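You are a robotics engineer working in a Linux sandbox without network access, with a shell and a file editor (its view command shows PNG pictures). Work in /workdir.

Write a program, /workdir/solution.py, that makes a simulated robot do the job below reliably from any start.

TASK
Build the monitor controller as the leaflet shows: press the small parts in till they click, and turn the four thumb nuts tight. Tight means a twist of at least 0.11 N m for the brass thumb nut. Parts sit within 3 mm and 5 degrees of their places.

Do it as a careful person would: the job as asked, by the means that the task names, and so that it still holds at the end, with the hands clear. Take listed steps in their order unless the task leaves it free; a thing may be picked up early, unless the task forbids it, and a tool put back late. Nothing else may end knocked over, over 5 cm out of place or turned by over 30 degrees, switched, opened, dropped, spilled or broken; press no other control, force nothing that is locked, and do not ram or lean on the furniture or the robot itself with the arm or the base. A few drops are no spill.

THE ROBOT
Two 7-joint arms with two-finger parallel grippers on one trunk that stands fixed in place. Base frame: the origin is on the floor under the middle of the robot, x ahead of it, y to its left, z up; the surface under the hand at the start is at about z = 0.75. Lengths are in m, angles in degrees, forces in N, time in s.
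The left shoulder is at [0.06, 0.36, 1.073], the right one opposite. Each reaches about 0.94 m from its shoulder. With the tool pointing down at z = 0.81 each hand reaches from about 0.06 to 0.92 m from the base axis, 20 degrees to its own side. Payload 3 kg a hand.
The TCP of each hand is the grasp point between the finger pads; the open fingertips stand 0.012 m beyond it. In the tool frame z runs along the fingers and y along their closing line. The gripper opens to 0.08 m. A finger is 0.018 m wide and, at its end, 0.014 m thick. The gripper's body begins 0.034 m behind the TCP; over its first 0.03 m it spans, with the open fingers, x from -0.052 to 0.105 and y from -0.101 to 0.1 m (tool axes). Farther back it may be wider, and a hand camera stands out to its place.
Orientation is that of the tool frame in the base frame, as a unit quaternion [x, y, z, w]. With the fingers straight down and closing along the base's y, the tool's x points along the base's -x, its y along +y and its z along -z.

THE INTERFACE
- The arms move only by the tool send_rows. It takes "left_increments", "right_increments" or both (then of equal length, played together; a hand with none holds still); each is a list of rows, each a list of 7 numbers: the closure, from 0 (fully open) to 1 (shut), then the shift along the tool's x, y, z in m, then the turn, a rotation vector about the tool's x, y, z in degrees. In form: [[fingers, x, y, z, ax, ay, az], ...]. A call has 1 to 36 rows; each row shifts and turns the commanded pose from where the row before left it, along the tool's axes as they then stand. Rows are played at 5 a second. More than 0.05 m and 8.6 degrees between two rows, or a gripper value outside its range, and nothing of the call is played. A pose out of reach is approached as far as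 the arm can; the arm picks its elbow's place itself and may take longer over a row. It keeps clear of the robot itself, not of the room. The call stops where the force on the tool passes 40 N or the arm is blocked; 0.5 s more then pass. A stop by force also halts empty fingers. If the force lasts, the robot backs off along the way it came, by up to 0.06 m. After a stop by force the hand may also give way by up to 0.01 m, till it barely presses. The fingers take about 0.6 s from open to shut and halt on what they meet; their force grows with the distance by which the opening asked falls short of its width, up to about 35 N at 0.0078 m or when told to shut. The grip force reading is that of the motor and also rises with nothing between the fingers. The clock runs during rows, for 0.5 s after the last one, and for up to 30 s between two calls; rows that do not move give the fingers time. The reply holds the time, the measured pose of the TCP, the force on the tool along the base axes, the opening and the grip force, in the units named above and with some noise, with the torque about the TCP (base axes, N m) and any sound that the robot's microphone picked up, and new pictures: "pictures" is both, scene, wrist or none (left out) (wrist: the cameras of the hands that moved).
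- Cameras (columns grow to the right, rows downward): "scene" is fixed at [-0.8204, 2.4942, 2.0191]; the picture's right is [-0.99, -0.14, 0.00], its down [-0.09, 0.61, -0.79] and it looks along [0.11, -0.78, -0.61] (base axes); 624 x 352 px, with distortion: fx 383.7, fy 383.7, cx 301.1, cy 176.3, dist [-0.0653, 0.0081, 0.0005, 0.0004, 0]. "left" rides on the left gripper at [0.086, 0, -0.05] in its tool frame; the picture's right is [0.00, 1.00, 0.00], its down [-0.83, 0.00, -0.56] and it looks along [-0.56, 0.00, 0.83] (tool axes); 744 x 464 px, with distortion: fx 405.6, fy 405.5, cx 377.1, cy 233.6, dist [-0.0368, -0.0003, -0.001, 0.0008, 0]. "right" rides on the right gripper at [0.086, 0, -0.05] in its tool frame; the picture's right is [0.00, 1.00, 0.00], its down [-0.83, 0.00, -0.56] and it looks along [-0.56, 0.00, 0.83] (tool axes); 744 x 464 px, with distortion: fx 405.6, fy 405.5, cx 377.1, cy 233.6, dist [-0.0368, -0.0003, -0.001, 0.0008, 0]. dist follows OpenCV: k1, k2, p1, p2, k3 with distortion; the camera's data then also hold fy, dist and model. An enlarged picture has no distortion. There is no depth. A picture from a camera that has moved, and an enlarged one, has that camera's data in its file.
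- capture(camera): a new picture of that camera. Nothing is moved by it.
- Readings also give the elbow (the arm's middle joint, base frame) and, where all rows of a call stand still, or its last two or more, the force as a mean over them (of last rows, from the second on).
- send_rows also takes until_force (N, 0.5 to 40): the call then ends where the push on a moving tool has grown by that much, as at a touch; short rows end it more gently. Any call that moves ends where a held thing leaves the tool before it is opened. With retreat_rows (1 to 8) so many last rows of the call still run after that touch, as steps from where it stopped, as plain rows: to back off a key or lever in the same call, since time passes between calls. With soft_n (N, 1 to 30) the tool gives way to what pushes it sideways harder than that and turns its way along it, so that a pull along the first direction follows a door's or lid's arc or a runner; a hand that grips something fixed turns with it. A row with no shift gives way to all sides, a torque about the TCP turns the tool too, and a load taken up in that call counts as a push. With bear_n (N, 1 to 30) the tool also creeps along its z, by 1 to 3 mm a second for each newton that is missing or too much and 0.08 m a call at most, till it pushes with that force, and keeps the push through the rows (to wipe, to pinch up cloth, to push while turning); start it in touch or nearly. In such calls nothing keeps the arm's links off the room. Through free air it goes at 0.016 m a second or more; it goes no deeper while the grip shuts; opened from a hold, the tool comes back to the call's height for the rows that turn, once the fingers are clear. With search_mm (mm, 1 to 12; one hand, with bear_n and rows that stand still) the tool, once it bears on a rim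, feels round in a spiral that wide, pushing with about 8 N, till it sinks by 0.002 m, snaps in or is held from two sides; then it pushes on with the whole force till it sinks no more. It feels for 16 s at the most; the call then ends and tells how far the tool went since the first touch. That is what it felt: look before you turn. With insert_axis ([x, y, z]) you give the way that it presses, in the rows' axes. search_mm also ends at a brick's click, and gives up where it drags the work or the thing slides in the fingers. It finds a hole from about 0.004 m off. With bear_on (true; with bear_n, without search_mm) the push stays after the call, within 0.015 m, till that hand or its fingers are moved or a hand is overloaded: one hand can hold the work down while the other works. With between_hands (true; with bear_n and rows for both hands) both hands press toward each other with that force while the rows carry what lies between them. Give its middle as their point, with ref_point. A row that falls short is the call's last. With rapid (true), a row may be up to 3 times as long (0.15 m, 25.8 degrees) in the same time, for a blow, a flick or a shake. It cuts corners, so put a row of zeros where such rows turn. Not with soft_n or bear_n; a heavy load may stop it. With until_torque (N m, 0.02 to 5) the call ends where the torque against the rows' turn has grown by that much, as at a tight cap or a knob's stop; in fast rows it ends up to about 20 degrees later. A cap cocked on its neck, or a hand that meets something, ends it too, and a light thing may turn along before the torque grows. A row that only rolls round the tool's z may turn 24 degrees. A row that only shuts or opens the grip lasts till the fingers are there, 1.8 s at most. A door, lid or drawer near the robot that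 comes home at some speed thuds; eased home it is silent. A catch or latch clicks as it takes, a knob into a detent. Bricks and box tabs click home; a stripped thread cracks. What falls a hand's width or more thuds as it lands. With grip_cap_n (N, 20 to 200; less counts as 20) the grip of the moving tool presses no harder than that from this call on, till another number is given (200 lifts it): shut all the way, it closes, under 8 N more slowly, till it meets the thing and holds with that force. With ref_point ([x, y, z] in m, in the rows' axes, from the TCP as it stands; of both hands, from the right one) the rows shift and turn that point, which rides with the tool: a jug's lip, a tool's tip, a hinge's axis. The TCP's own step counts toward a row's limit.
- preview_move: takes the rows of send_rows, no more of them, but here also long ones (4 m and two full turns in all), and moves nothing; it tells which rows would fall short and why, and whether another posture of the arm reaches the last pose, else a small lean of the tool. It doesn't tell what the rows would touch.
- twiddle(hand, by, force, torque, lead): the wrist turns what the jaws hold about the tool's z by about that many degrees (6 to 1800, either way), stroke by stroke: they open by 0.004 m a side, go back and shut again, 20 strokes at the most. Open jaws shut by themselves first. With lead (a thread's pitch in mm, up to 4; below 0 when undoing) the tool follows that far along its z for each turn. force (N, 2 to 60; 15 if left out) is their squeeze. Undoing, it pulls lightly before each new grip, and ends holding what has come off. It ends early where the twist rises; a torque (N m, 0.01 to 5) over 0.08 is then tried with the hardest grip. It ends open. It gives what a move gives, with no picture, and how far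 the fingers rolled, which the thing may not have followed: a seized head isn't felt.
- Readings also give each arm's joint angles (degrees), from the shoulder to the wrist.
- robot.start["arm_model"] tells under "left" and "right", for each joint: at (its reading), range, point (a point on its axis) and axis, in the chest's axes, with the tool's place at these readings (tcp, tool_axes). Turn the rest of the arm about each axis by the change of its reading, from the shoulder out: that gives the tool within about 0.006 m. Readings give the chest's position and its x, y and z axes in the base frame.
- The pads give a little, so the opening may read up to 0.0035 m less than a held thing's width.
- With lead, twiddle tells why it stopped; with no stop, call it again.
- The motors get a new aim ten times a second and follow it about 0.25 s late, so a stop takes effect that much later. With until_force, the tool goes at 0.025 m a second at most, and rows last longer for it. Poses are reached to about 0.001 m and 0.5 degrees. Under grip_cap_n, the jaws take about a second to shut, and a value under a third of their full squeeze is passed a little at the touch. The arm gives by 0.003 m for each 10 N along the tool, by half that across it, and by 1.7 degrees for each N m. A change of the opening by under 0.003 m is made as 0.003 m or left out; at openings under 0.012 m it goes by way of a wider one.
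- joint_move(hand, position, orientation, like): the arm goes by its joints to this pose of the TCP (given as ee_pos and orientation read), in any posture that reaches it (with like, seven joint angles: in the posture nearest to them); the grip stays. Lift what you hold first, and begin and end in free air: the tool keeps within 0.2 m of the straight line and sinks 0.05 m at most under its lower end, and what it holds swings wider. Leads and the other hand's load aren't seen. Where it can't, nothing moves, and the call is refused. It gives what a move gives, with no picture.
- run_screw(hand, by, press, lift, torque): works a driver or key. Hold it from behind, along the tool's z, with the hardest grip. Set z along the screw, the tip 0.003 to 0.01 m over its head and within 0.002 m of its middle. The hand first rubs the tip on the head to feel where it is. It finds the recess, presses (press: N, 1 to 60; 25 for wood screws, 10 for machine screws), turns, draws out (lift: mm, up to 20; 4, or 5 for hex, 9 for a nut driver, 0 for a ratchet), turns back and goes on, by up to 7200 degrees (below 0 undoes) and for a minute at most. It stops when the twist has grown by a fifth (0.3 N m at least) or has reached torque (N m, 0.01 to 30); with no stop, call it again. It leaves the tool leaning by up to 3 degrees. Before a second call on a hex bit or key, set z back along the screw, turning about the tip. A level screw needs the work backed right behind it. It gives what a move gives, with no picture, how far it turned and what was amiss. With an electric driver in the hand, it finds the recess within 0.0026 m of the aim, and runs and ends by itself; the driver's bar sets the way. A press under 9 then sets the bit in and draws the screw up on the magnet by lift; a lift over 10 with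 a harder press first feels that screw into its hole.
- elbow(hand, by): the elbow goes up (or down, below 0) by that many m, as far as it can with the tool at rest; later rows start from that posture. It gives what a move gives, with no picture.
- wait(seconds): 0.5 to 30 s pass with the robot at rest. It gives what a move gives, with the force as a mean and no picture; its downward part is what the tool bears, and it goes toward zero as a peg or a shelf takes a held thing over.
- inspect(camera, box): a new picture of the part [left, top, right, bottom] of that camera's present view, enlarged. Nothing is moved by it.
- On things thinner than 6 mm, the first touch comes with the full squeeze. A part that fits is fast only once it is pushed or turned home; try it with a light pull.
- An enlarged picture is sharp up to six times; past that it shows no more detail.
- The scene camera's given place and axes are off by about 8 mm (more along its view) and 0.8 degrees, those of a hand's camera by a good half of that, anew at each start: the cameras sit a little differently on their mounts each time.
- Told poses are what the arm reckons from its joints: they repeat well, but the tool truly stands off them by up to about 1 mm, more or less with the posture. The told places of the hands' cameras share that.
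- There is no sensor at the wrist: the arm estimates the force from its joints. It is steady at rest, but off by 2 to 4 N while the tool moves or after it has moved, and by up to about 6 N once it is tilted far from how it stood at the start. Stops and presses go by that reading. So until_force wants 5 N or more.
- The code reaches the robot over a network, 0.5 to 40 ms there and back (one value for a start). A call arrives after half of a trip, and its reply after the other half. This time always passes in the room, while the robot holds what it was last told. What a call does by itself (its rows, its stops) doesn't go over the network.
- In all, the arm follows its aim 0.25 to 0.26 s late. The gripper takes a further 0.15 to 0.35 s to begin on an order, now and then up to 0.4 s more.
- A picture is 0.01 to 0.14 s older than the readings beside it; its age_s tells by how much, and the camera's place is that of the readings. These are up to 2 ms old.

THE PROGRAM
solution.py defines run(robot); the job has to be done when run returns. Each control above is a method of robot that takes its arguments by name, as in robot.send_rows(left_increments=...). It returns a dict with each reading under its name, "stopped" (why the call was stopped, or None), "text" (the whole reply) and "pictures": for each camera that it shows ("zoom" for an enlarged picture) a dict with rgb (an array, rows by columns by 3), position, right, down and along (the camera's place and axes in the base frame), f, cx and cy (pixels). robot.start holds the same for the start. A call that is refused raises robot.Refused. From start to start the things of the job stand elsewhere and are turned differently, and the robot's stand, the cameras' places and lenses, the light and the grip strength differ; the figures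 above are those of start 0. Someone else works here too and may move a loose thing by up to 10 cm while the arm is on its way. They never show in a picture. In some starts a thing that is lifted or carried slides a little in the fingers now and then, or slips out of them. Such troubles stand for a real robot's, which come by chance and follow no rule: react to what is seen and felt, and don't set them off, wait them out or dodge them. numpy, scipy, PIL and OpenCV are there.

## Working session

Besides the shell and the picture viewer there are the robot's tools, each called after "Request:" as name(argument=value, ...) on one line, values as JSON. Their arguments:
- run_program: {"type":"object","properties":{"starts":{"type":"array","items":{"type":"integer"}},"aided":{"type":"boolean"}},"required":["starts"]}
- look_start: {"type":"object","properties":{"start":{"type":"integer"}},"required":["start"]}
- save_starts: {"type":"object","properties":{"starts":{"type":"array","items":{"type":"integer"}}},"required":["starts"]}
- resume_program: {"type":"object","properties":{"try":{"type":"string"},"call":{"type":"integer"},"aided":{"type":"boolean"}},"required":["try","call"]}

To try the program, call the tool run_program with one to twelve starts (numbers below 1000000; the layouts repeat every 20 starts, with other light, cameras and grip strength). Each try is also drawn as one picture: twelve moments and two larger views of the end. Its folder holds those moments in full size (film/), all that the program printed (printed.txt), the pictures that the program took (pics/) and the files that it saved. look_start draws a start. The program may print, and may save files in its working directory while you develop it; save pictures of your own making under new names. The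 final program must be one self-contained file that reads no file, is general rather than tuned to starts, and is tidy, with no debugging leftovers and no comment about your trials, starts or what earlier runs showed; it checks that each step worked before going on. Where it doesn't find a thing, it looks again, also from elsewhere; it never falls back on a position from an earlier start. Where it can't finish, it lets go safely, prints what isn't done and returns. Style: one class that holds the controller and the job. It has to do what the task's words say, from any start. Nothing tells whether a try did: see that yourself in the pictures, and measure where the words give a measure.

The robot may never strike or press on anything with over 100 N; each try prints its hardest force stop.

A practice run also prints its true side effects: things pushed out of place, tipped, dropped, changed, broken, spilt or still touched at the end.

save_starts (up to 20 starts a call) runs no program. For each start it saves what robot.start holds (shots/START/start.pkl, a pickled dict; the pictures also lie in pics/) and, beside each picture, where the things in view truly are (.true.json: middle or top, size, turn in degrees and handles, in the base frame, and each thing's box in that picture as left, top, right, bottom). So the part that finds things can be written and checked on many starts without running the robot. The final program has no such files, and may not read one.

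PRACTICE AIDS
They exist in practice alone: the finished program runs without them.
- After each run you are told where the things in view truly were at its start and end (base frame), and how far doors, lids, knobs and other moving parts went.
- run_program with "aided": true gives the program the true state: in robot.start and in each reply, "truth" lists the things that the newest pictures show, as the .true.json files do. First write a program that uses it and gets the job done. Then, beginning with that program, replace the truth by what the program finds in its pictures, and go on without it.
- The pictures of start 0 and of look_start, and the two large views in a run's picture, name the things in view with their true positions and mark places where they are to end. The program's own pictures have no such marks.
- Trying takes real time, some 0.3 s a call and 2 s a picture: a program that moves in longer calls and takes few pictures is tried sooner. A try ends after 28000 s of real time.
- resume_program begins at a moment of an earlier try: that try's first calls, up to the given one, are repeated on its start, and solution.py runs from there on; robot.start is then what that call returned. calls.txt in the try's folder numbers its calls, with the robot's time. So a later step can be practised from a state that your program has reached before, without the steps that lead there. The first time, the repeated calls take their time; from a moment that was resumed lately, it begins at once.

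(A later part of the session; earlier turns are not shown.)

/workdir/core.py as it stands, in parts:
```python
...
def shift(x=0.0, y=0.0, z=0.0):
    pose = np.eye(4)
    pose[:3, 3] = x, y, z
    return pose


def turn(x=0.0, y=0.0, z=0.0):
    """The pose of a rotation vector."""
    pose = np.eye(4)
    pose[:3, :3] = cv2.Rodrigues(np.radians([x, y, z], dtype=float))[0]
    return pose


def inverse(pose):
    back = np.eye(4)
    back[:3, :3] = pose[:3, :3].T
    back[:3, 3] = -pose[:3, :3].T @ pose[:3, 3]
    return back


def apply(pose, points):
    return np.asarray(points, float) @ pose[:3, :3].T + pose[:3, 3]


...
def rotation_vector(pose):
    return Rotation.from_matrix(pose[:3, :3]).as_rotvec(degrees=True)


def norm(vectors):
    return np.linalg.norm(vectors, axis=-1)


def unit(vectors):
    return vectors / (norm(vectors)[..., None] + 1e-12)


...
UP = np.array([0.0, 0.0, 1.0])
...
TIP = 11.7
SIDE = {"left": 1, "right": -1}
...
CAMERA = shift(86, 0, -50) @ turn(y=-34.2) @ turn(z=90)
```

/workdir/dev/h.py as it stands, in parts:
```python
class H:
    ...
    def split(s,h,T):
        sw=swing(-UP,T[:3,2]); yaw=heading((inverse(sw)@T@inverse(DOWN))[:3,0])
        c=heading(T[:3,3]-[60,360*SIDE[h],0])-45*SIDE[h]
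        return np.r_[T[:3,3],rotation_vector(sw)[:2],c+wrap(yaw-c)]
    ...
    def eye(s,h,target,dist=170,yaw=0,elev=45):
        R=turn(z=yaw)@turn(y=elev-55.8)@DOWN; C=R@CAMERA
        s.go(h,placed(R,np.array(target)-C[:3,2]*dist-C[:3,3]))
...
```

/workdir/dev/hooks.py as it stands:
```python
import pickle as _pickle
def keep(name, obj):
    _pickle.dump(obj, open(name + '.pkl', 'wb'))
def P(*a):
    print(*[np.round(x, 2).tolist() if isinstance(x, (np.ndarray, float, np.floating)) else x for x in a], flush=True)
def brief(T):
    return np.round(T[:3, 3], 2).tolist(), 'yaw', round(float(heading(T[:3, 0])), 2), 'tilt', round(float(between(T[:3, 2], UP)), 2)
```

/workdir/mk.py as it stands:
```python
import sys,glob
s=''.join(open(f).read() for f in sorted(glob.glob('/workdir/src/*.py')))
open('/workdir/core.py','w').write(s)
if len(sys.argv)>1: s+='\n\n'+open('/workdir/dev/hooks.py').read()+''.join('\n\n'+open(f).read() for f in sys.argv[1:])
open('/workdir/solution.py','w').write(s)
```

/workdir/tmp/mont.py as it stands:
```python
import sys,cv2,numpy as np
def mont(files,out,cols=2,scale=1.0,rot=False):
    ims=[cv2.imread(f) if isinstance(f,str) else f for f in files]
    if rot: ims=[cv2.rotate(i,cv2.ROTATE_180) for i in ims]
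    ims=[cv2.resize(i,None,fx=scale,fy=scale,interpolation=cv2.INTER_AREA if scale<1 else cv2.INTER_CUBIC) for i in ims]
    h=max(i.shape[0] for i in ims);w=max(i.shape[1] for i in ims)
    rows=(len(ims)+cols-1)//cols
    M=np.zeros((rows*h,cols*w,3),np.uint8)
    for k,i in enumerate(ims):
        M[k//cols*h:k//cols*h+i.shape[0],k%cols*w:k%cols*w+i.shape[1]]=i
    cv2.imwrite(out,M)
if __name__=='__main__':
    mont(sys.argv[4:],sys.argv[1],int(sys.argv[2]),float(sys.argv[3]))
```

Request:
run_program(starts=[7], aided=true)

```text
start 7: the program ran to its end; ended at 36 s after 35 calls; force stops 0; side effects: none; picture: runs/025_start7/film.png
truly, at the start (base frame, m): steel controller base middle [0.599, -0.001, 0.784], turned -90.0 degrees; green controller board middle [0.481, 0.002, 0.764], turned -115.0 degrees; white spacer middle [0.619, 0.417, 0.764], turned -129.0 degrees; white spacer middle [0.566, 0.426, 0.764], turned -112.0 degrees; white spacer middle [0.746, 0.258, 0.771], turned 70.0 degrees; white spacer middle [0.658, 0.138, 0.771], turned 43.0 degrees; clear cover middle [0.616, 0.26, 0.767], turned -90.0 degrees; black heat sink middle [0.486, 0.115, 0.766], turned 43.0 degrees; blue audio module middle [0.626, -0.124, 0.76], turned 161.0 degrees; orange fuse middle [0.731, 0.041, 0.76], turned 43.0 degrees; brass thumb nut middle [0.755, -0.154, 0.763], turned 131.0 degrees; brass thumb nut middle [0.535, -0.199, 0.763], turned 12.0 degrees; brass thumb nut middle [0.643, -0.195, 0.763], turned -15.0 degrees; brass thumb nut middle [0.69, -0.266, 0.763], turned -117.0 degrees; blue kit board middle [0.598, 0.045, 0.758], turned -90.0 degrees
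truly, at the end (base frame, m): steel controller base middle [0.599, -0.001, 0.784], turned -90.0 degrees; green controller board middle [0.481, 0.002, 0.764], turned -115.0 degrees; white spacer middle [0.619, 0.417, 0.764], turned -129.0 degrees; white spacer middle [0.566, 0.426, 0.764], turned -112.0 degrees; white spacer middle [0.746, 0.258, 0.771], turned 70.0 degrees; white spacer middle [0.658, 0.138, 0.771], turned 43.0 degrees; clear cover middle [0.616, 0.26, 0.767], turned -90.0 degrees; black heat sink middle [0.486, 0.115, 0.766], turned 43.0 degrees; blue audio module middle [0.626, -0.124, 0.76], turned 161.0 degrees; orange fuse middle [0.731, 0.041, 0.76], turned 43.0 degrees; brass thumb nut middle [0.755, -0.154, 0.763], turned 131.0 degrees; brass thumb nut middle [0.535, -0.199, 0.763], turned 12.0 degrees; brass thumb nut middle [0.643, -0.195, 0.763], turned -15.0 degrees; blue kit board middle [0.598, 0.045, 0.758], turned -90.0 degrees
  elbow left [-0.0021, 0.3941, 1.392]
  elbow left [0.0021, 0.403, 1.3909]
  elbow left [0.0499, 0.399, 1.397]
```

```bash
cd /workdir && d=$(ls -d runs/* | tail -1); python3 tmp/mont.py tmp/m.png 2 1 $d/z01*.png $d/z03*.png $d/z05*.png $d/z08*.png $d/z09*.png $d/z10*.png
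```

```text
(no output)
```

View /workdir/tmp/m.png

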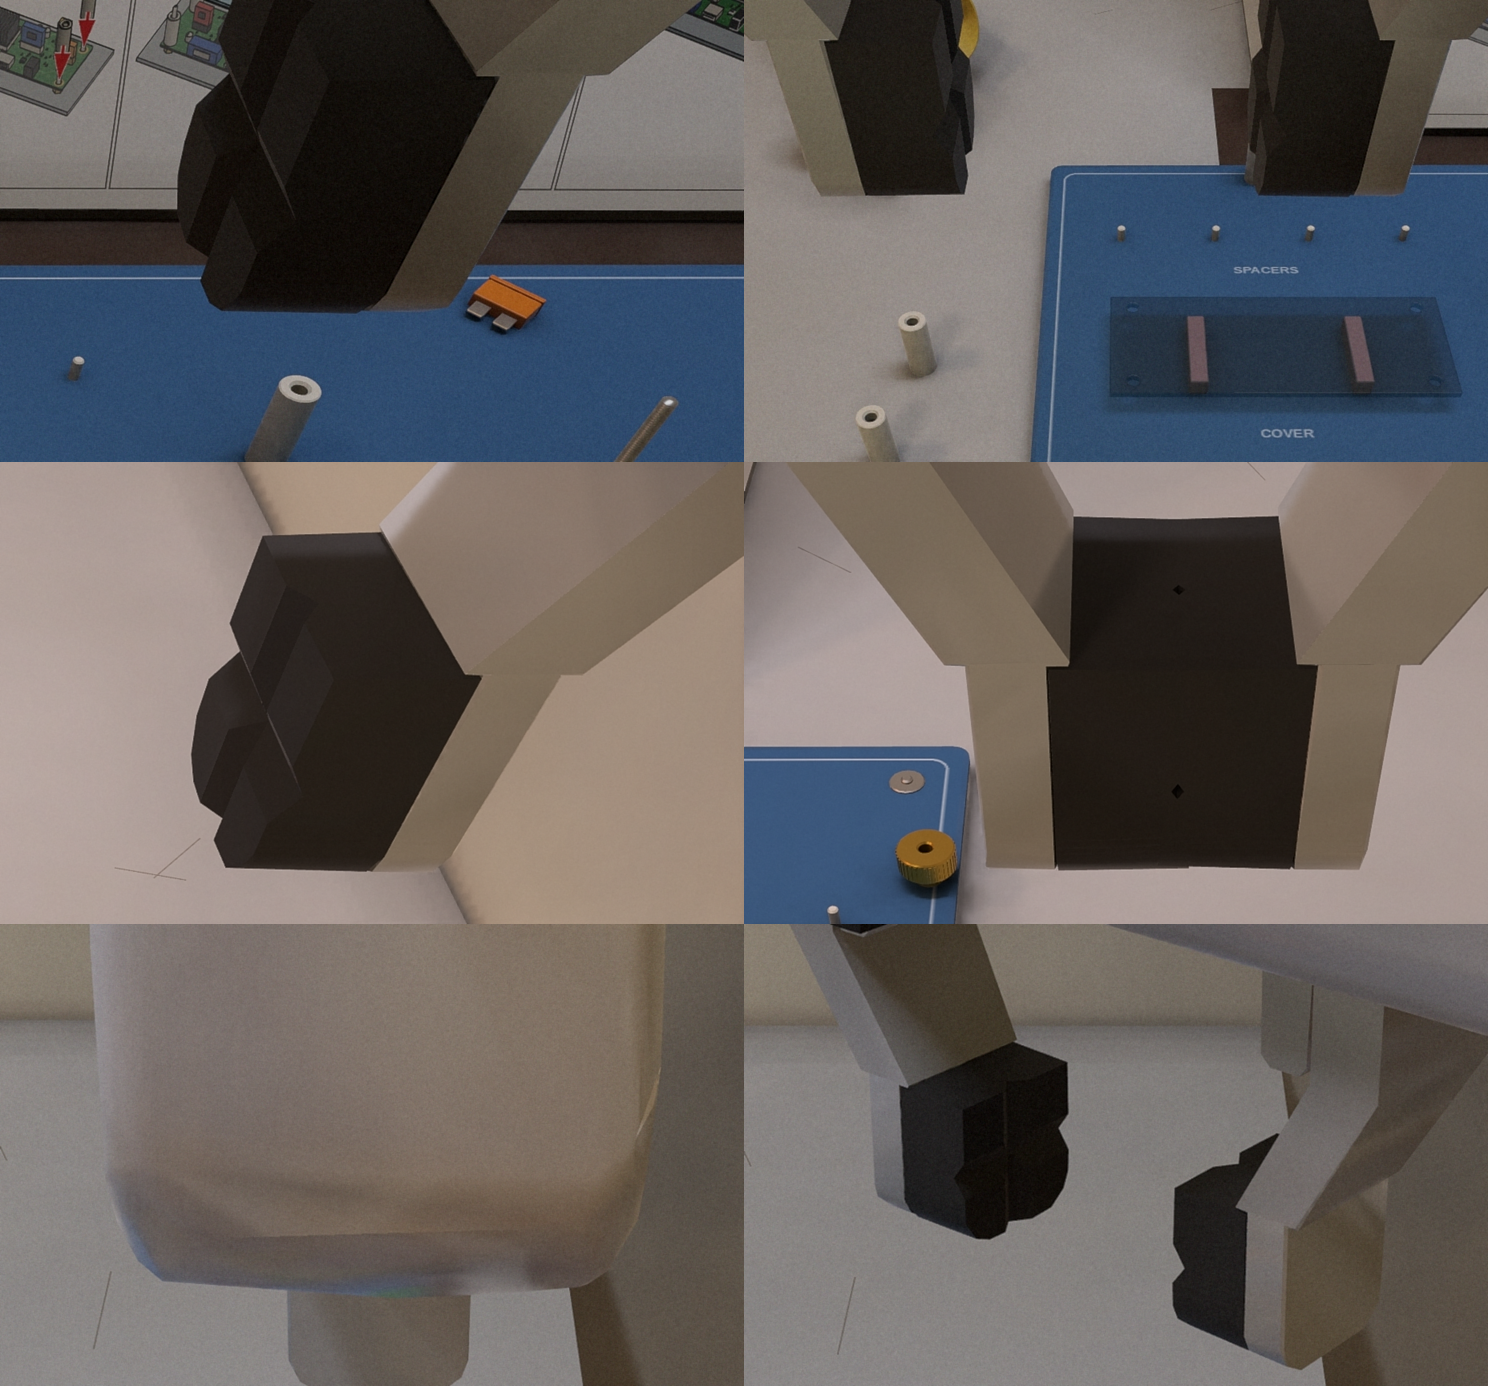

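```bash
cd /workdir
cat > tmp/data.py <<'E'
import pickle,glob,cv2,numpy as np,sys
sys.path.insert(0,'/workdir'); sys.path.insert(0,'/workdir/tmp')
from mont import mont
SETS={int(f.split('start')[1].split('/')[0]):f for f in sorted(glob.glob('/workdir/runs/0*/data.pkl'))}
def undist(p):
    if p.get('dist') is None or not np.any(p['dist']): return p
    K=np.array([[p['f'],0,p['cx']],[0,p['fy'],p['cy']],[0,0,1]]); K2=K.copy(); K2[1,1]=p['f']
    m=cv2.initUndistortRectifyMap(K,np.array(p['dist']),None,K2,(744,464),cv2.CV_32FC1)
    q=dict(p); q['rgb']=cv2.remap(p['rgb'],*m,cv2.INTER_CUBIC,borderMode=cv2.BORDER_REPLICATE); q['dist']=None; return q
def load(s):
    d=pickle.load(open(SETS[s],'rb'))
    for v in d['views']: v['pic']=undist(v['pic'])
    return d
E
python3 - <<'E'
import sys; sys.path.insert(0,'/workdir/tmp')
from data import *
ims=[]
for s in SETS:
    d=load(s); sv=[v for v in d['views'] if v['tag']=='survey']
    o=[]
    for v in (sv[2],sv[6]):
        im=v['pic']['rgb']; ims.append(im[...,::-1].copy())
        x=im[:330].reshape(-1,3).astype(float); m=(x[:,2]>1.5*x[:,0]+5); w=(x.min(1)>0.7*x.max(1))&(x.min(1)>90)
        o.append((np.median(x[m],0).tolist(),np.median(x[w],0).tolist(),round(v['pic']['f'])))
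    print(s,o)
mont(ims,'/workdir/tmp/m.png',4,0.52,True)
print({k:v for k,v in d['views'][6]['pic'].items() if k!='rgb'})
E
```

```text
20 [([61.0, 91.0, 122.0], [176.0, 163.0, 151.0], 406), ([61.0, 90.0, 122.0], [173.0, 162.0, 156.0], 406)]
21 [([61.0, 89.0, 118.0], [174.0, 155.0, 141.0], 406), ([65.0, 98.0, 136.0], [177.0, 170.0, 165.0], 406)]
22 [([55.0, 83.0, 114.0], [161.0, 149.0, 138.0], 406), ([64.0, 94.0, 123.0], [167.0, 155.0, 144.0], 406)]
23 [([58.0, 90.0, 126.0], [168.0, 158.0, 150.0], 406), ([52.0, 80.0, 109.0], [146.0, 139.0, 133.0], 406)]
24 [([80.0, 122.0, 170.0], [220.0, 211.0, 205.0], 406), ([74.0, 115.0, 162.0], [191.0, 184.0, 184.0], 406)]
26 [([69.0, 102.0, 142.0], [202.0, 185.0, 173.0], 406), ([65.0, 99.0, 140.0], [174.0, 166.0, 164.0], 406)]
28 [([60.0, 93.0, 138.0], [173.0, 164.0, 165.0], 406), ([70.0, 107.0, 157.0], [189.0, 182.0, 183.0], 406)]
30 [([65.0, 96.0, 129.0], [195.0, 180.0, 163.0], 406), ([77.0, 113.0, 150.0], [210.0, 195.0, 181.0], 406)]
36 [([65.0, 98.0, 131.0], [182.0, 172.0, 158.0], 406), ([72.0, 109.0, 148.0], [189.0, 181.0, 172.0], 406)]
38 [([59.0, 89.0, 122.0], [165.0, 154.0, 143.0], 406), ([53.0, 83.0, 117.0], [148.0, 143.0, 140.0], 406)]
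{'position': array([0.5098, 0.088 , 1.0141]), 'right': array([8.0e-04, 1.0e+00, 1.4e-03]), 'down': array([ 0.829 , -0.0015,  0.5593]), 'along': array([ 5.593e-01,  7.000e-04, -8.290e-01]), 'f': 594.8, 'cx': 374.4, 'cy': 363.5, 'age_s': 0.038}
```

View /workdir/tmp/m.png

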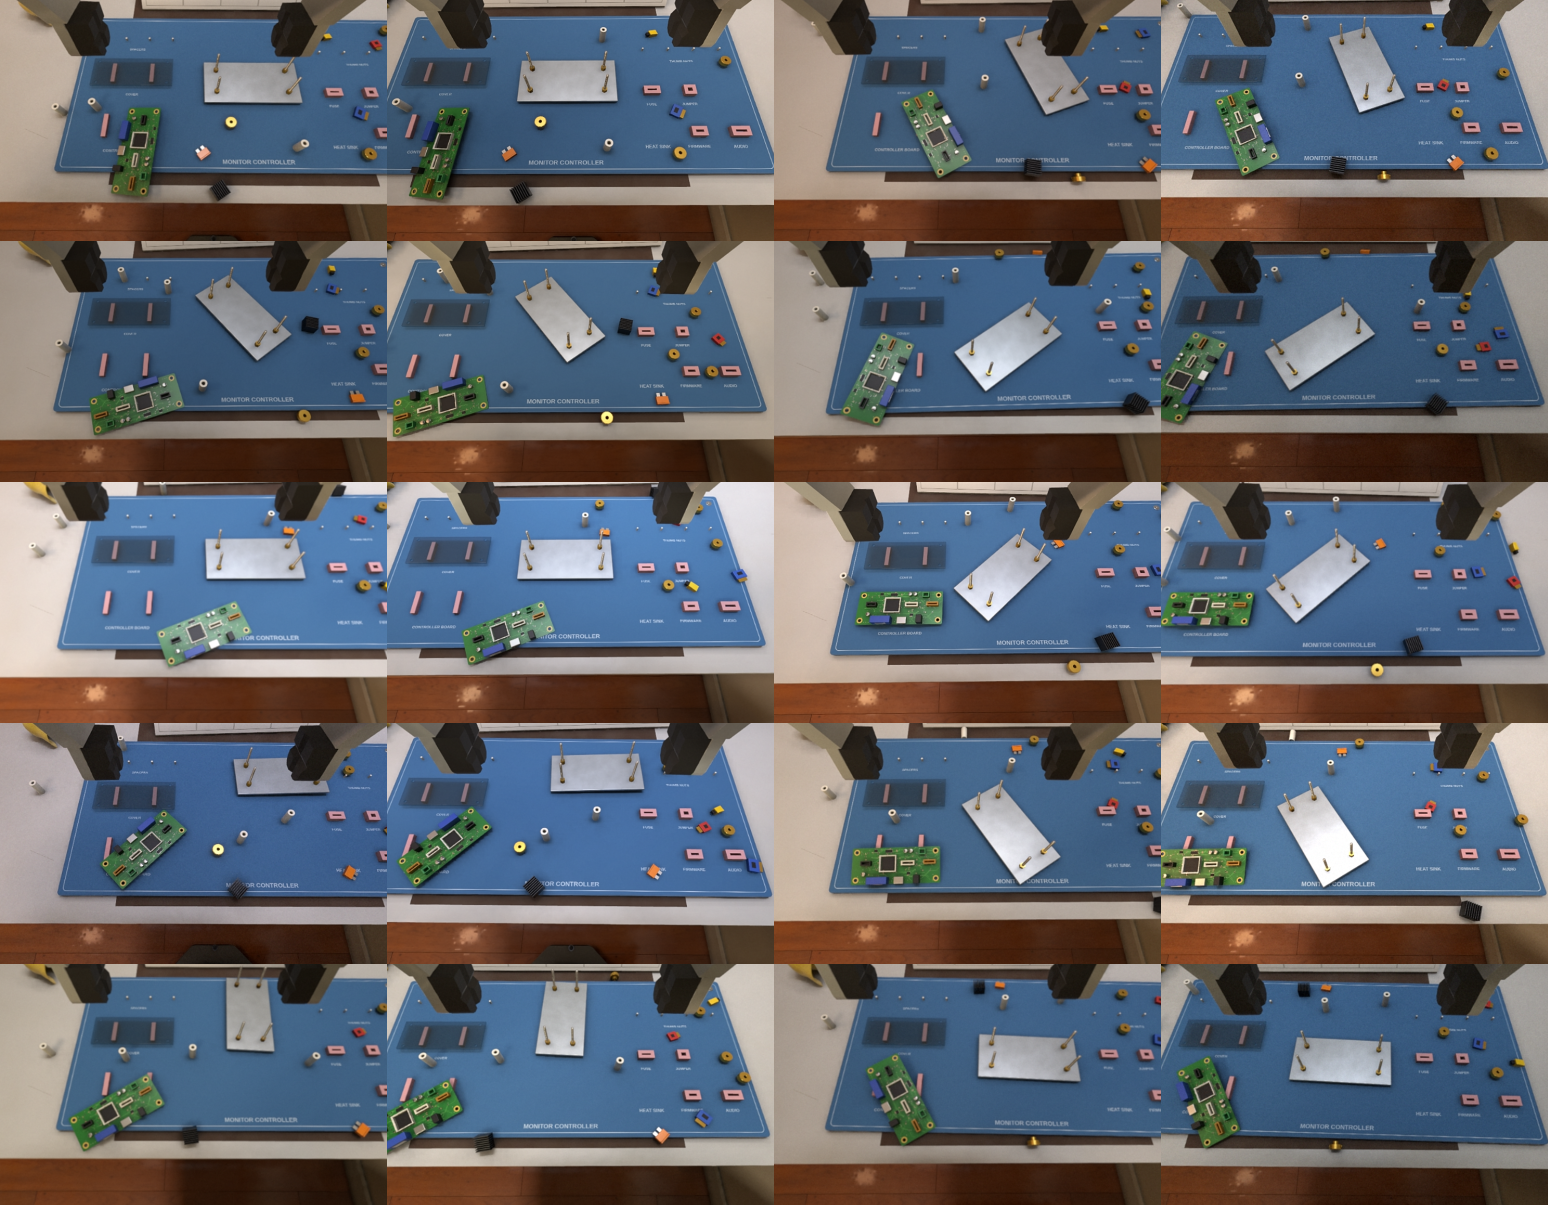

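```bash
cd /workdir && cat > src/10_shapes.py <<'E'
# Shapes: each thing is a few convex solids, each of one paint.

PAINTS = ("mat", "green", "brass", "red", "blue", "orange", "yellow", "black", "white", "pink", "plain")


def solid(paint, foot, top, smooth=False):
    """The convex solid between two polygons that run anticlockwise."""
    foot, top = np.asarray(foot, float), np.asarray(top, float)
    after = np.roll(np.arange(len(foot)), -1)
    sides = unit(np.cross(foot[after] - foot, top - foot))
    up = unit(np.cross(foot[1] - foot[0], foot[2] - foot[1]))
    edges, faces = [], []
    for i, j in enumerate(after):
        edges += [(foot[i], foot[j], sides[i], -up, False), (top[i], top[j], sides[i], up, False),
                  (foot[j], top[j], sides[i], sides[j], smooth)]
        faces += [(foot[i], foot[j], top[j]), (foot[i], top[j], top[i]),
                  (top[i], top[j], top.mean(0)), (foot[j], foot[i], foot.mean(0))]
    normals = np.vstack([sides, up, -up])
    offsets = (normals * np.vstack([foot, top[0], foot[0]])).sum(1)
    return Record(paint=PAINTS.index(paint), corners=np.vstack([foot, top]), edges=edges,
                  faces=np.array(faces), planes=np.c_[normals, offsets])


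def block(paint, size, z, at=(0, 0), top_size=None):
    square = np.array([[-0.5, -0.5], [0.5, -0.5], [0.5, 0.5], [-0.5, 0.5]])
    return solid(paint, np.c_[square * size + at, [z[0]] * 4], np.c_[square * (top_size or size) + at, [z[1]] * 4])


def rod(paint, diameter, z, at=(0, 0), sides=24):
    angles = np.arange(sides) * 2 * np.pi / sides
    ring = np.c_[np.cos(angles), np.sin(angles)] * diameter / 2 + at
    return solid(paint, np.c_[ring, [z[0]] * sides], np.c_[ring, [z[1]] * sides], smooth=sides > 6)


def shape(step, *solids):
    """Joins solids, with samples about a step apart along their edges and twice that on their faces."""
    rows = []
    for one in solids:
        for start, end, left, right, smooth in one.edges:
            count = int(norm(end - start) / step + 0.5) or int(norm(end - start) > 0.5)
            rows += [[*(start + (end - start) * (k + 0.5) / count), *unit(end - start), *left, *right, smooth,
                      one.paint] for k in range(count)]
    rows = np.array(rows)
    faces = np.vstack([one.faces for one in solids])
    paints = np.concatenate([[one.paint] * len(one.faces) for one in solids])
    spans = np.cross(faces[:, 1] - faces[:, 0], faces[:, 2] - faces[:, 0])
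    tally = np.cumsum(norm(spans)) / 2
    chosen = np.searchsorted(tally, np.arange(step ** 2, tally[-1], 2 * step ** 2))
    shares = np.random.default_rng(0).dirichlet(np.ones(3), len(chosen))
    corners = np.vstack([one.corners for one in solids])
    return Record(
        edge=Record(point=rows[:, :3], along=rows[:, 3:6], left=rows[:, 6:9], right=rows[:, 9:12],
                    smooth=rows[:, 12] > 0, paint=rows[:, 13].astype(int)),
        skin=Record(point=(faces[chosen] * shares[..., None]).sum(1), normal=unit(spans[chosen]),
                    paint=paints[chosen]),
        planes=np.vstack([one.planes for one in solids]),
        firsts=np.cumsum([0] + [len(one.planes) for one in solids[:-1]]),
        corners=corners, middle=(corners.min(0) + corners.max(0)) / 2, size=np.ptp(corners, axis=0),
        paint=solids[0].paint)


def hides(form, pose, eye, points):
    """Whether a shape lies between the eye and each of the points."""
    back = inverse(pose)
    planes = form.planes.astype(np.float32)
    start = np.float32(apply(back, points)) @ planes[:, :3].T - planes[:, 3] + 0.05
    slope = np.float32(apply(back, eye)) @ planes[:, :3].T - planes[:, 3] + 0.05 - start
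    crossing = -start / np.where(slope == 0, 1e-9, slope)
    enter = np.maximum.reduceat(np.where(slope < 0, crossing, 0), form.firsts, axis=1)
    leave = np.minimum.reduceat(np.where(slope >= 0, crossing, 1), form.firsts, axis=1)
    return (enter < leave).any(1)


def distance(form, pose, points):
    """About how far each point lies outside a shape; below 0 it lies inside."""
    beyond = apply(inverse(pose), points) @ form.planes[:, :3].T - form.planes[:, 3]
    return np.maximum.reduceat(beyond, form.firsts, axis=1).min(1)


E
cat > src/20_vision.py <<'E'
# Vision: a view is a picture with the pose of its camera and the hand that hides some of it.

def paint_maps(rgb):
    return np.zeros(rgb.shape[:2] + (len(PAINTS),), np.float32)


def make_view(picture, tool, mount, gain, screens):
    rgb = cv2.GaussianBlur(picture["rgb"].astype(np.float32), (0, 0), 0.7) * np.float32(gain)
    light = np.log(rgb + 14)
    grey = light.mean(2, keepdims=True)
    levels = [np.dstack([1.2 * grey + 1.8 * (light - grey), paint_maps(rgb)])]
    while len(levels) < 5:
        levels.append(cv2.pyrDown(levels[-1]))
    return Record(rgb=rgb, levels=levels, focal=picture["f"], centre=np.array([picture["cx"], picture["cy"]]),
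                  tool=tool, eye=tool @ mount, screens=screens)


def project(view, points):
    local = apply(inverse(view.eye), points)
    return local[..., :2] / np.maximum(local[..., 2:], 1) * view.focal + view.centre


def sample(view, pixels, level=0):
    """The colours and paint shares at some pixels (rows by columns by 2)."""
    return cv2.remap(view.levels[level], np.float32(pixels / 2 ** level), None, cv2.INTER_LINEAR,
                     borderMode=cv2.BORDER_REPLICATE)


def in_sight(view, form, pose, points):
    """The indices of those points of a shape that the picture shows."""
    pixels = project(view, points)
    shown = np.flatnonzero(((pixels > 2) & (pixels < np.array(view.rgb.shape[1::-1]) - 3)).all(1))
    for screen in [(form, pose), *view.screens]:
        shown = shown[~hides(*screen, view.eye[:3, 3], points[shown])]
    return shown


def trace(view, form, pose, reach):
    """Looks for each visible edge of a shape within reach of where the pose puts it.

    Gives, per sample, its place, the direction across it, the gap to the edge found and its strength.
    """
    edge = form.edge
    rays = apply(inverse(pose), view.eye[:3, 3]) - edge.point
    left, right = (rays * edge.left).sum(1) > 0, (rays * edge.right).sum(1) > 0
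    used = np.flatnonzero((left != right) | (left & ~edge.smooth))
    used = used[in_sight(view, form, pose, apply(pose, edge.point[used]))]
    if len(used) < 3:
        return np.zeros((0, 9))
    points = apply(pose, edge.point[used])
    across = unit(np.cross(rays[used], edge.along[used]))
    across *= np.sign((across * (edge.left + edge.right)[used]).sum(1, keepdims=True) + 1e-9)
    across = across @ pose[:3, :3].T
    flat = across @ view.eye[:3, :2]
    pixel_size = apply(inverse(view.eye), points)[:, 2] / view.focal * norm(flat)
    stride = max(reach / np.median(pixel_size) / 8, 0.8)
    steps = np.arange(-10, 11)
    line = sample(view, project(view, points)[:, None] + unit(flat)[:, None] * (steps * stride)[:, None],
                  int(np.clip(np.log2(stride) + 0.3, 0, 4)))
    change = line[:, :-2] - line[:, 2:]
    rows = np.arange(len(used))
    strength = norm(change[..., :3])
    strength += 0.7 * (left != right)[used, None] * np.maximum(change[rows, :, 3 + edge.paint[used]], 0)
    peaks = (strength[:, 1:-1] >= strength[:, :-2]) & (strength[:, 1:-1] >= strength[:, 2:])
    nearness = np.exp(-2 * (steps[2:-2] * stride * pixel_size[:, None] / reach) ** 2)
    best = np.argmax(peaks * (strength / (strength + 0.5))[:, 1:-1] * nearness, axis=1)
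    before, at, after = (strength[rows, best + k] for k in range(3))
    offset = steps[best + 2] + np.clip((after - before) / (2 * (2 * at - before - after) + 1e-6), -1, 1)
    return np.c_[points, across, offset * stride * pixel_size, at ** 2 / (at ** 2 + 0.15 ** 2), pixel_size, used]


def trusts(found, reach):
    """The weight of each traced sample; a whole picture counts as a dozen or so measurements."""
    gap, strength, pixel_size = found[:, 6:9].T
    noise = 0.08 + 0.5 * pixel_size
    return strength / (1 + (gap / np.maximum(reach / 3, noise / 2)) ** 2) / noise ** 2 * 16 / (len(found) + 20)


def fit(views, form, pose, spread, reach=3.0, axes=np.eye(4), finest=0.3):
    """Moves a shape onto the edges in the views.

    spread is how far the first pose may be off: three shifts and three turns along the given axes.
    """
    stiffness = np.diag(1 / np.r_[spread[:3], np.radians(spread[3:])] ** 2)
    frame = np.kron(np.eye(2), axes[:3, :3])
    stiffness, moved = frame @ stiffness @ frame.T, np.zeros(6)
    pixel_size = min(norm(apply(pose, form.middle) - view.eye[:3, 3]) / view.focal for view in views)
    finest = max(finest, 2 * pixel_size)
    for scale in [*np.geomspace(max(reach, finest), finest, 2 + int(3 * np.log2(max(reach / finest, 1)))), finest]:
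        middle = apply(pose, form.middle)
        matrix, pull = stiffness.copy(), -stiffness @ moved
        for view in views:
            found = trace(view, form, pose, scale)
            levers = np.c_[found[:, 3:6], np.cross(found[:, :3] - middle, found[:, 3:6])]
            weighted = levers.T * trusts(found, scale) / (1 + scale / 0.6) ** 2 * 2.25
            matrix += weighted @ levers
            pull += weighted @ found[:, 6]
        step = np.linalg.solve(matrix, pull)
        moved += step
        pose = shift(*(middle + step[:3])) @ turn(*np.degrees(step[3:])) @ shift(*-middle) @ pose
    return pose


E
cat > tmp/v1.py <<'E'
from data import *
from core import *
def hand_shape(w):
    out=[]
    for s in (1,-1):
        out+=[block('black',(18,14),(-6,TIP),(0,s*(w/2+7))),block('plain',(22,14),(-26,-6),(0,s*(w/2+19)))]
        sq=lambda sx,y0,y1,z:[[ -sx,min(s*y0,s*y1),z],[sx,min(s*y0,s*y1),z],[sx,max(s*y0,s*y1),z],[-sx,max(s*y0,s*y1),z]]
        out[-1]=solid('plain',sq(11,w/2+17,w/2+27,-25),sq(10.5,w/2+7,w/2+15.5,-6))
    return shape(6,*out)
H80=hand_shape(80)
def V(v,mount=CAMERA,gain=1,scr=True): return make_view(v['pic'],v['tool'],mount,gain,[(H80,v['tool'])] if scr else [])
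def draw(view,items,scale=1,rot=True,reach=None,im=None):
    im=np.clip(view.rgb[...,::-1],0,255).astype(np.uint8).copy()
    if scale!=1: im=cv2.resize(im,None,fx=scale,fy=scale,interpolation=cv2.INTER_CUBIC)
    for form,pose in items:
        f=trace(view,form,pose,reach or 0.5)
        for p in project(view,f[:,:3]): cv2.circle(im,tuple(np.round(((p+.5)*scale-.5)*16).astype(int)),14,(0,255,0),-1,cv2.LINE_AA,4)
    return cv2.rotate(im,cv2.ROTATE_180) if rot else im
def T(d,key): return [t for t in d['truth'] if key in t['name']]
E
python3 mk.py; cat > tmp/a.py <<'E'
from v1 import *
import time
MATS=shape(10,block('mat',(320,640),(-7,0)))
d=load(20); k=T(d,'kit')[0]
pose=shift(k['centre'][0]*1000,k['centre'][1]*1000,757)@turn(z=k['yaw']+90)
vs=[V(v) for v in d['views'] if v['tag']=='survey']
t=time.time(); p=fit(vs[4:],MATS,pose,(10,10,10,2,2,2),10); print(time.time()-t,np.round(inverse(pose)@p,3))
mont([draw(v,[(MATS,p)],1.5) for v in vs[4:6]],'/workdir/tmp/m.png',1)
E
cd tmp && python3 a.py
```

```text
0.03018474578857422 [[ 1.000e+00 -1.000e-03 -3.000e-03 -4.022e+00]
 [ 1.000e-03  1.000e+00  3.000e-03  3.462e+00]
 [ 3.000e-03 -3.000e-03  1.000e+00  4.193e+00]
 [ 0.000e+00  0.000e+00  0.000e+00  1.000e+00]]
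```

```bash
cd /workdir/tmp && cat > a.py <<'E'
from v1 import *
def pads(w,a=8.8,b=8.4,xt=7.4,zt=11.0):
    out=[]
    for s in (1,-1):
        p=block('black',(17.5,6),(-6,8),(0,s*(w/2+5.5)))
        p.planes[:,3]-=5
        o=np.array([0,s,0.]); X=np.array([1.,0,0]); Z=UP
        p.edges=[(np.array([8.75,s*(w/2+a),-5]),np.array([8.75,s*(w/2+b),7]),X,unit(o-X),False),
                 (np.array([xt,s*(w/2+2.5),zt]),np.array([xt,s*(w/2+7.5),zt]),X,Z,False),
                 (np.array([-8.75,s*(w/2+2),-5.8]),np.array([-8.75,s*(w/2+7),-5.8]),-X,-Z,False)]
        out.append(p)
    return shape(0.5,*out)
ims=[]
for h in SIDE:
    Z=[pickle.load(open(f,'rb')) for f in sorted(glob.glob(f'../runs/025_start7/z*_{h}*.pkl'))]
    for z in Z: z['tool']=np.eye(4)
    M=CAMERA.copy()
    for reach in (8,6,4,3,2,1,.6,.4,.3,.3):
        A=np.diag(1/np.r_[5,5,5,.01,.01,.01]**2); b=np.zeros(6)
        for z in Z:
            v=V(z,M,1,False); f=trace(v,pads(z['width']*1000),np.eye(4),reach); L=np.c_[f[:,3:6],np.cross(f[:,:3]-[8,0,5],f[:,3:6])]; W=L.T*trusts(f,reach)
            A+=W@L; b+=W@f[:,6]
        s=np.linalg.solve(A,b); M=inverse(shift(*(s[:3]+[8,0,5]))@turn(*np.degrees(s[3:]))@shift(-8,0,-5))@M
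    print(h,np.round(M[:3,3]-CAMERA[:3,3],2),np.round(rotation_vector(M@inverse(CAMERA)),2))
    for z in Z:
        v=V(z,M,1,False); F=pads(z['width']*1000); f=trace(v,F,np.eye(4),.5); i=f[:,9].astype(int)
        g=np.digitize(i,[12,24,34,44,56,68,78]); print(z['width'],[(k,round(np.median(f[g==k,6]),2)) for k in range(8) if (g==k).any()])
        ims.append(draw(v,[(F,np.eye(4))]))
mont(ims,'m.png',4,.5)
E
python3 a.py
```

```text
left [ 1.82 -0.18  8.23] [ 0.1  -2.52  0.05]
0.0801 [(4, np.float64(-0.0)), (5, np.float64(0.01)), (6, np.float64(-0.0))]
0.0801 [(0, np.float64(0.0)), (1, np.float64(0.0)), (2, np.float64(0.01))]
0.0304 [(0, np.float64(0.11)), (1, np.float64(0.02)), (2, np.float64(-0.05)), (4, np.float64(0.25)), (5, np.float64(0.33)), (6, np.float64(0.02))]
0.0 [(0, np.float64(-0.06)), (1, np.float64(-0.18)), (2, np.float64(-0.05)), (4, np.float64(-0.04)), (5, np.float64(-0.25)), (6, np.float64(0.06))]
right [3.5  2.87 8.61] [ 1.09 -7.11  0.25]
0.0801 [(4, np.float64(0.07)), (5, np.float64(-0.05)), (6, np.float64(0.08)), (7, np.float64(-0.04))]
0.0801 [(0, np.float64(-0.0)), (1, np.float64(-0.24)), (2, np.float64(0.4)), (3, np.float64(-0.08))]
0.0304 [(0, np.float64(0.03)), (1, np.float64(0.02)), (2, np.float64(0.07)), (3, np.float64(0.01)), (4, np.float64(0.08)), (5, np.float64(-0.08)), (6, np.float64(-0.49)), (7, np.float64(-0.51))]
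0.0 [(0, np.float64(-0.07)), (1, np.float64(-0.05)), (2, np.float64(-0.16)), (3, np.float64(-0.02)), (4, np.float64(0.04)), (5, np.float64(0.04)), (6, np.float64(-0.43)), (7, np.float64(-0.01))]
```

View /workdir/tmp/m.png

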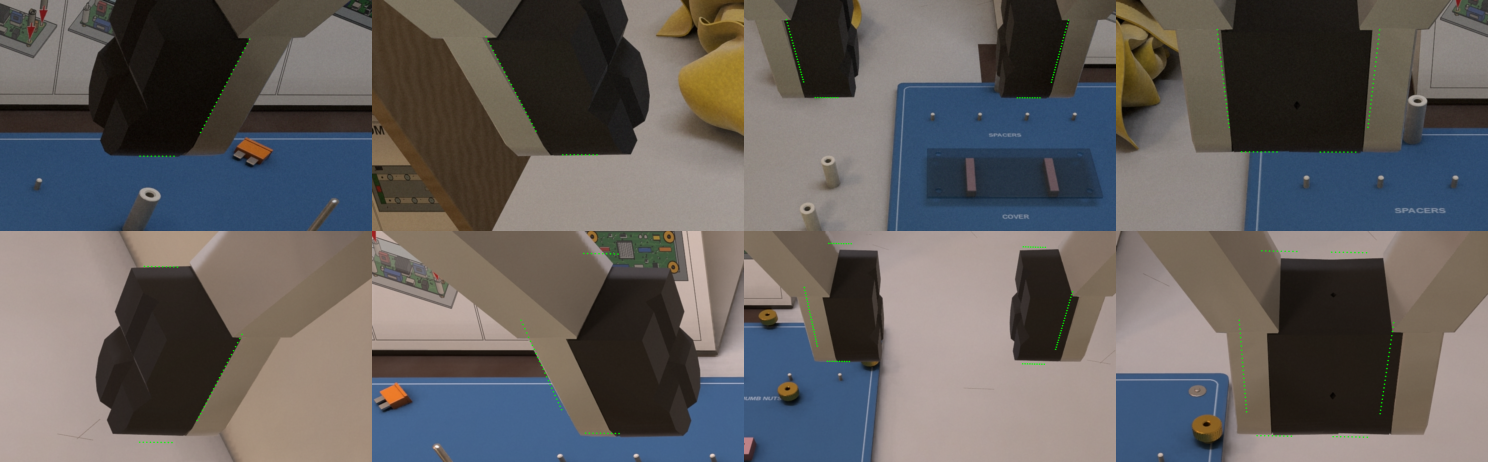

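```bash
cd /workdir/tmp && cat >> v1.py <<'E'
def gains(d):
    g={}
    for h in SIDE:
        x=np.vstack([v['pic']['rgb'][:330:4,::4].reshape(-1,3) for v in d['views'] if v['tag']=='survey' and v['hand']==h]).astype(float)
        g[h]=np.array([62,92,125])/np.median(x[x[:,2]>1.5*x[:,0]+5],0)
    return g
E
cat > a.py <<'E'
from v1 import *
rng=np.random.default_rng(0); pts={}
for s in SETS:
    d=load(s); g=gains(d)
    for v in d['views']:
        im=cv2.GaussianBlur(v['pic']['rgb'].astype(np.float32),(0,0),1)*g[v['hand']]
        x=(im[100:370,230:510] if v['tag']!='survey' else im[:330]).reshape(-1,3)
        pts.setdefault(v['tag'].split()[-1] if 'module' not in v['tag'] else v['tag'].split()[0],[]).append(x[rng.integers(len(x),size=500)])
ims=[]
for k,x in pts.items():
    x=np.vstack(x); x=x[rng.permutation(len(x))[:15000]]
    hsv=cv2.cvtColor(np.float32(x[None]),cv2.COLOR_RGB2HSV)[0]; hu=(hsv[:,0]+30)%360
    im=np.full((330,380,3),235,np.uint8)
    for hh in range(0,300,30): cv2.line(im,(int(hh*1.25),0),(int(hh*1.25),330),(190,190,190)); cv2.putText(im,str(hh-30),(int(hh*1.25),325),0,.35,(0,0,0))
    for ss in range(0,11,2): cv2.line(im,(0,310-ss*30),(380,310-ss*30),(190,190,190))
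    ok=hu<300; im[(310-hsv[ok,1]*300).astype(int),(hu[ok]*1.25).astype(int)]=np.clip(x[ok][:,::-1],0,255)
    cv2.putText(im,k,(170,20),0,.6,(0,0,0)); ims.append(im)
mont(ims,'m.png',4,1)
E
python3 a.py
```

```text
(no output)
```

View /workdir/tmp/m.png

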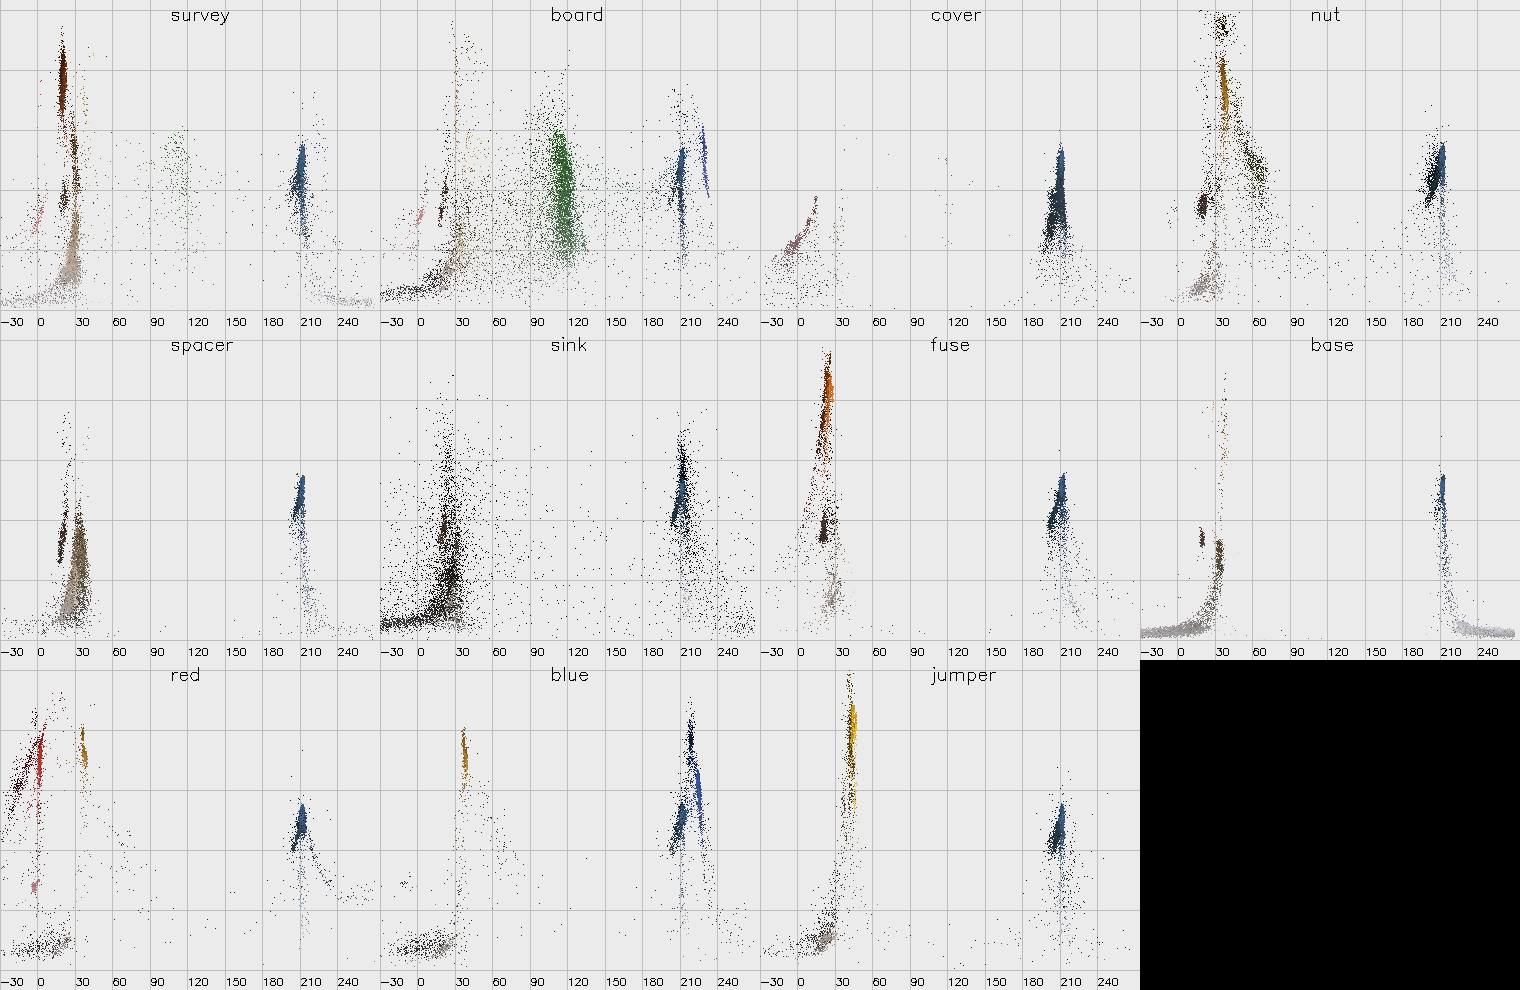

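```bash
cd /workdir && python3 - <<'E'
s=open('src/10_shapes.py').read()
s=s.replace('''PAINTS = ("mat", "green", "brass", "red", "blue", "orange", "yellow", "black", "white", "pink", "plain")
''','''COLOURS = [  # paint, then its hue, saturation and value in a picture that is balanced on the mat
    ("mat", (188, 216.5), (0.22, 2), (14, 999)),
    ("green", (85, 155), (0.14, 2), (20, 999)),
    ("brass", (30, 50), (0.45, 2), (14, 999)),
    ("brass", (45, 78), (0.3, 2), (14, 999)),
    ("red", (-32, 11), (0.48, 2), (20, 999)),
    ("blue", (216.5, 245), (0.33, 2), (14, 999)),
    ("orange", (12, 30), (0.55, 2), (45, 999)),
    ("yellow", (36, 55), (0.5, 2), (25, 999)),
    ("black", (-99, 999), (-1, 2), (-99, 24)),
    ("black", (-99, 70), (-1, 0.55), (-99, 46)),
    ("black", (-99, 999), (-1, 0.22), (-99, 72)),
    ("white", (-99, 70), (-1, 0.42), (66, 999)),
    ("white", (-99, 999), (-1, 0.15), (66, 999)),
    ("pink", (-18, 14), (0.17, 0.5), (55, 999)),
]
PAINTS = list(dict.fromkeys(colour[0] for colour in COLOURS))
''')
open('src/10_shapes.py','w').write(s)
s=open('src/20_vision.py').read()
s=s.replace('''    return np.zeros(rgb.shape[:2] + (len(PAINTS),), np.float32)
''','''    """How well each pixel matches each paint, from 0 to 1."""
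    hue, saturation, value = cv2.split(cv2.cvtColor(rgb, cv2.COLOR_RGB2HSV))
    channels = (((hue + 60) % 360 - 60, 4), (saturation, 0.1), (value, 14))
    maps = np.zeros((len(PAINTS),) + hue.shape, np.float32)
    for paint, *ranges in COLOURS:
        match = 1
        for (channel, blur), (low, high) in zip(channels, ranges):
            match = match * np.clip(np.minimum(channel - low, high - channel) / blur + 0.5, 0, 1)
        maps[PAINTS.index(paint)] = np.maximum(maps[PAINTS.index(paint)], match)
    return maps.transpose(1, 2, 0)
''')
open('src/20_vision.py','w').write(s)
E
python3 mk.py; cd tmp; sed -i "s/'plain'/'white'/g" v1.py; cat > a.py <<'E'
from v1 import *
import time
PC=dict(mat=(120,80,40),green=(0,200,0),brass=(0,150,200),red=(0,0,255),blue=(255,0,100),orange=(0,100,255),yellow=(0,120,60),black=(255,0,255),white=(200,200,200),pink=(60,0,120))
def lab(v): return np.clip(v.levels[0][...,3:]@np.array([PC[p] for p in PAINTS],float),0,255).astype(np.uint8)
ims=[]
for s,ids in ((28,(2,-1)),(23,(1,))):
    d=load(s); g=gains(d); sv=[v for v in d['views'] if v['tag']=='survey']
    for i in ids:
        t=time.time(); v=V(sv[i],gain=g[sv[i]['hand']]); print(time.time()-t); ims+=[np.clip(v.rgb[...,::-1],0,255).astype(np.uint8),lab(v)]
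mont(ims,'m.png',2,1,True)
E
python3 a.py
```

```text
0.06764435768127441
0.04286980628967285
0.05900907516479492
```

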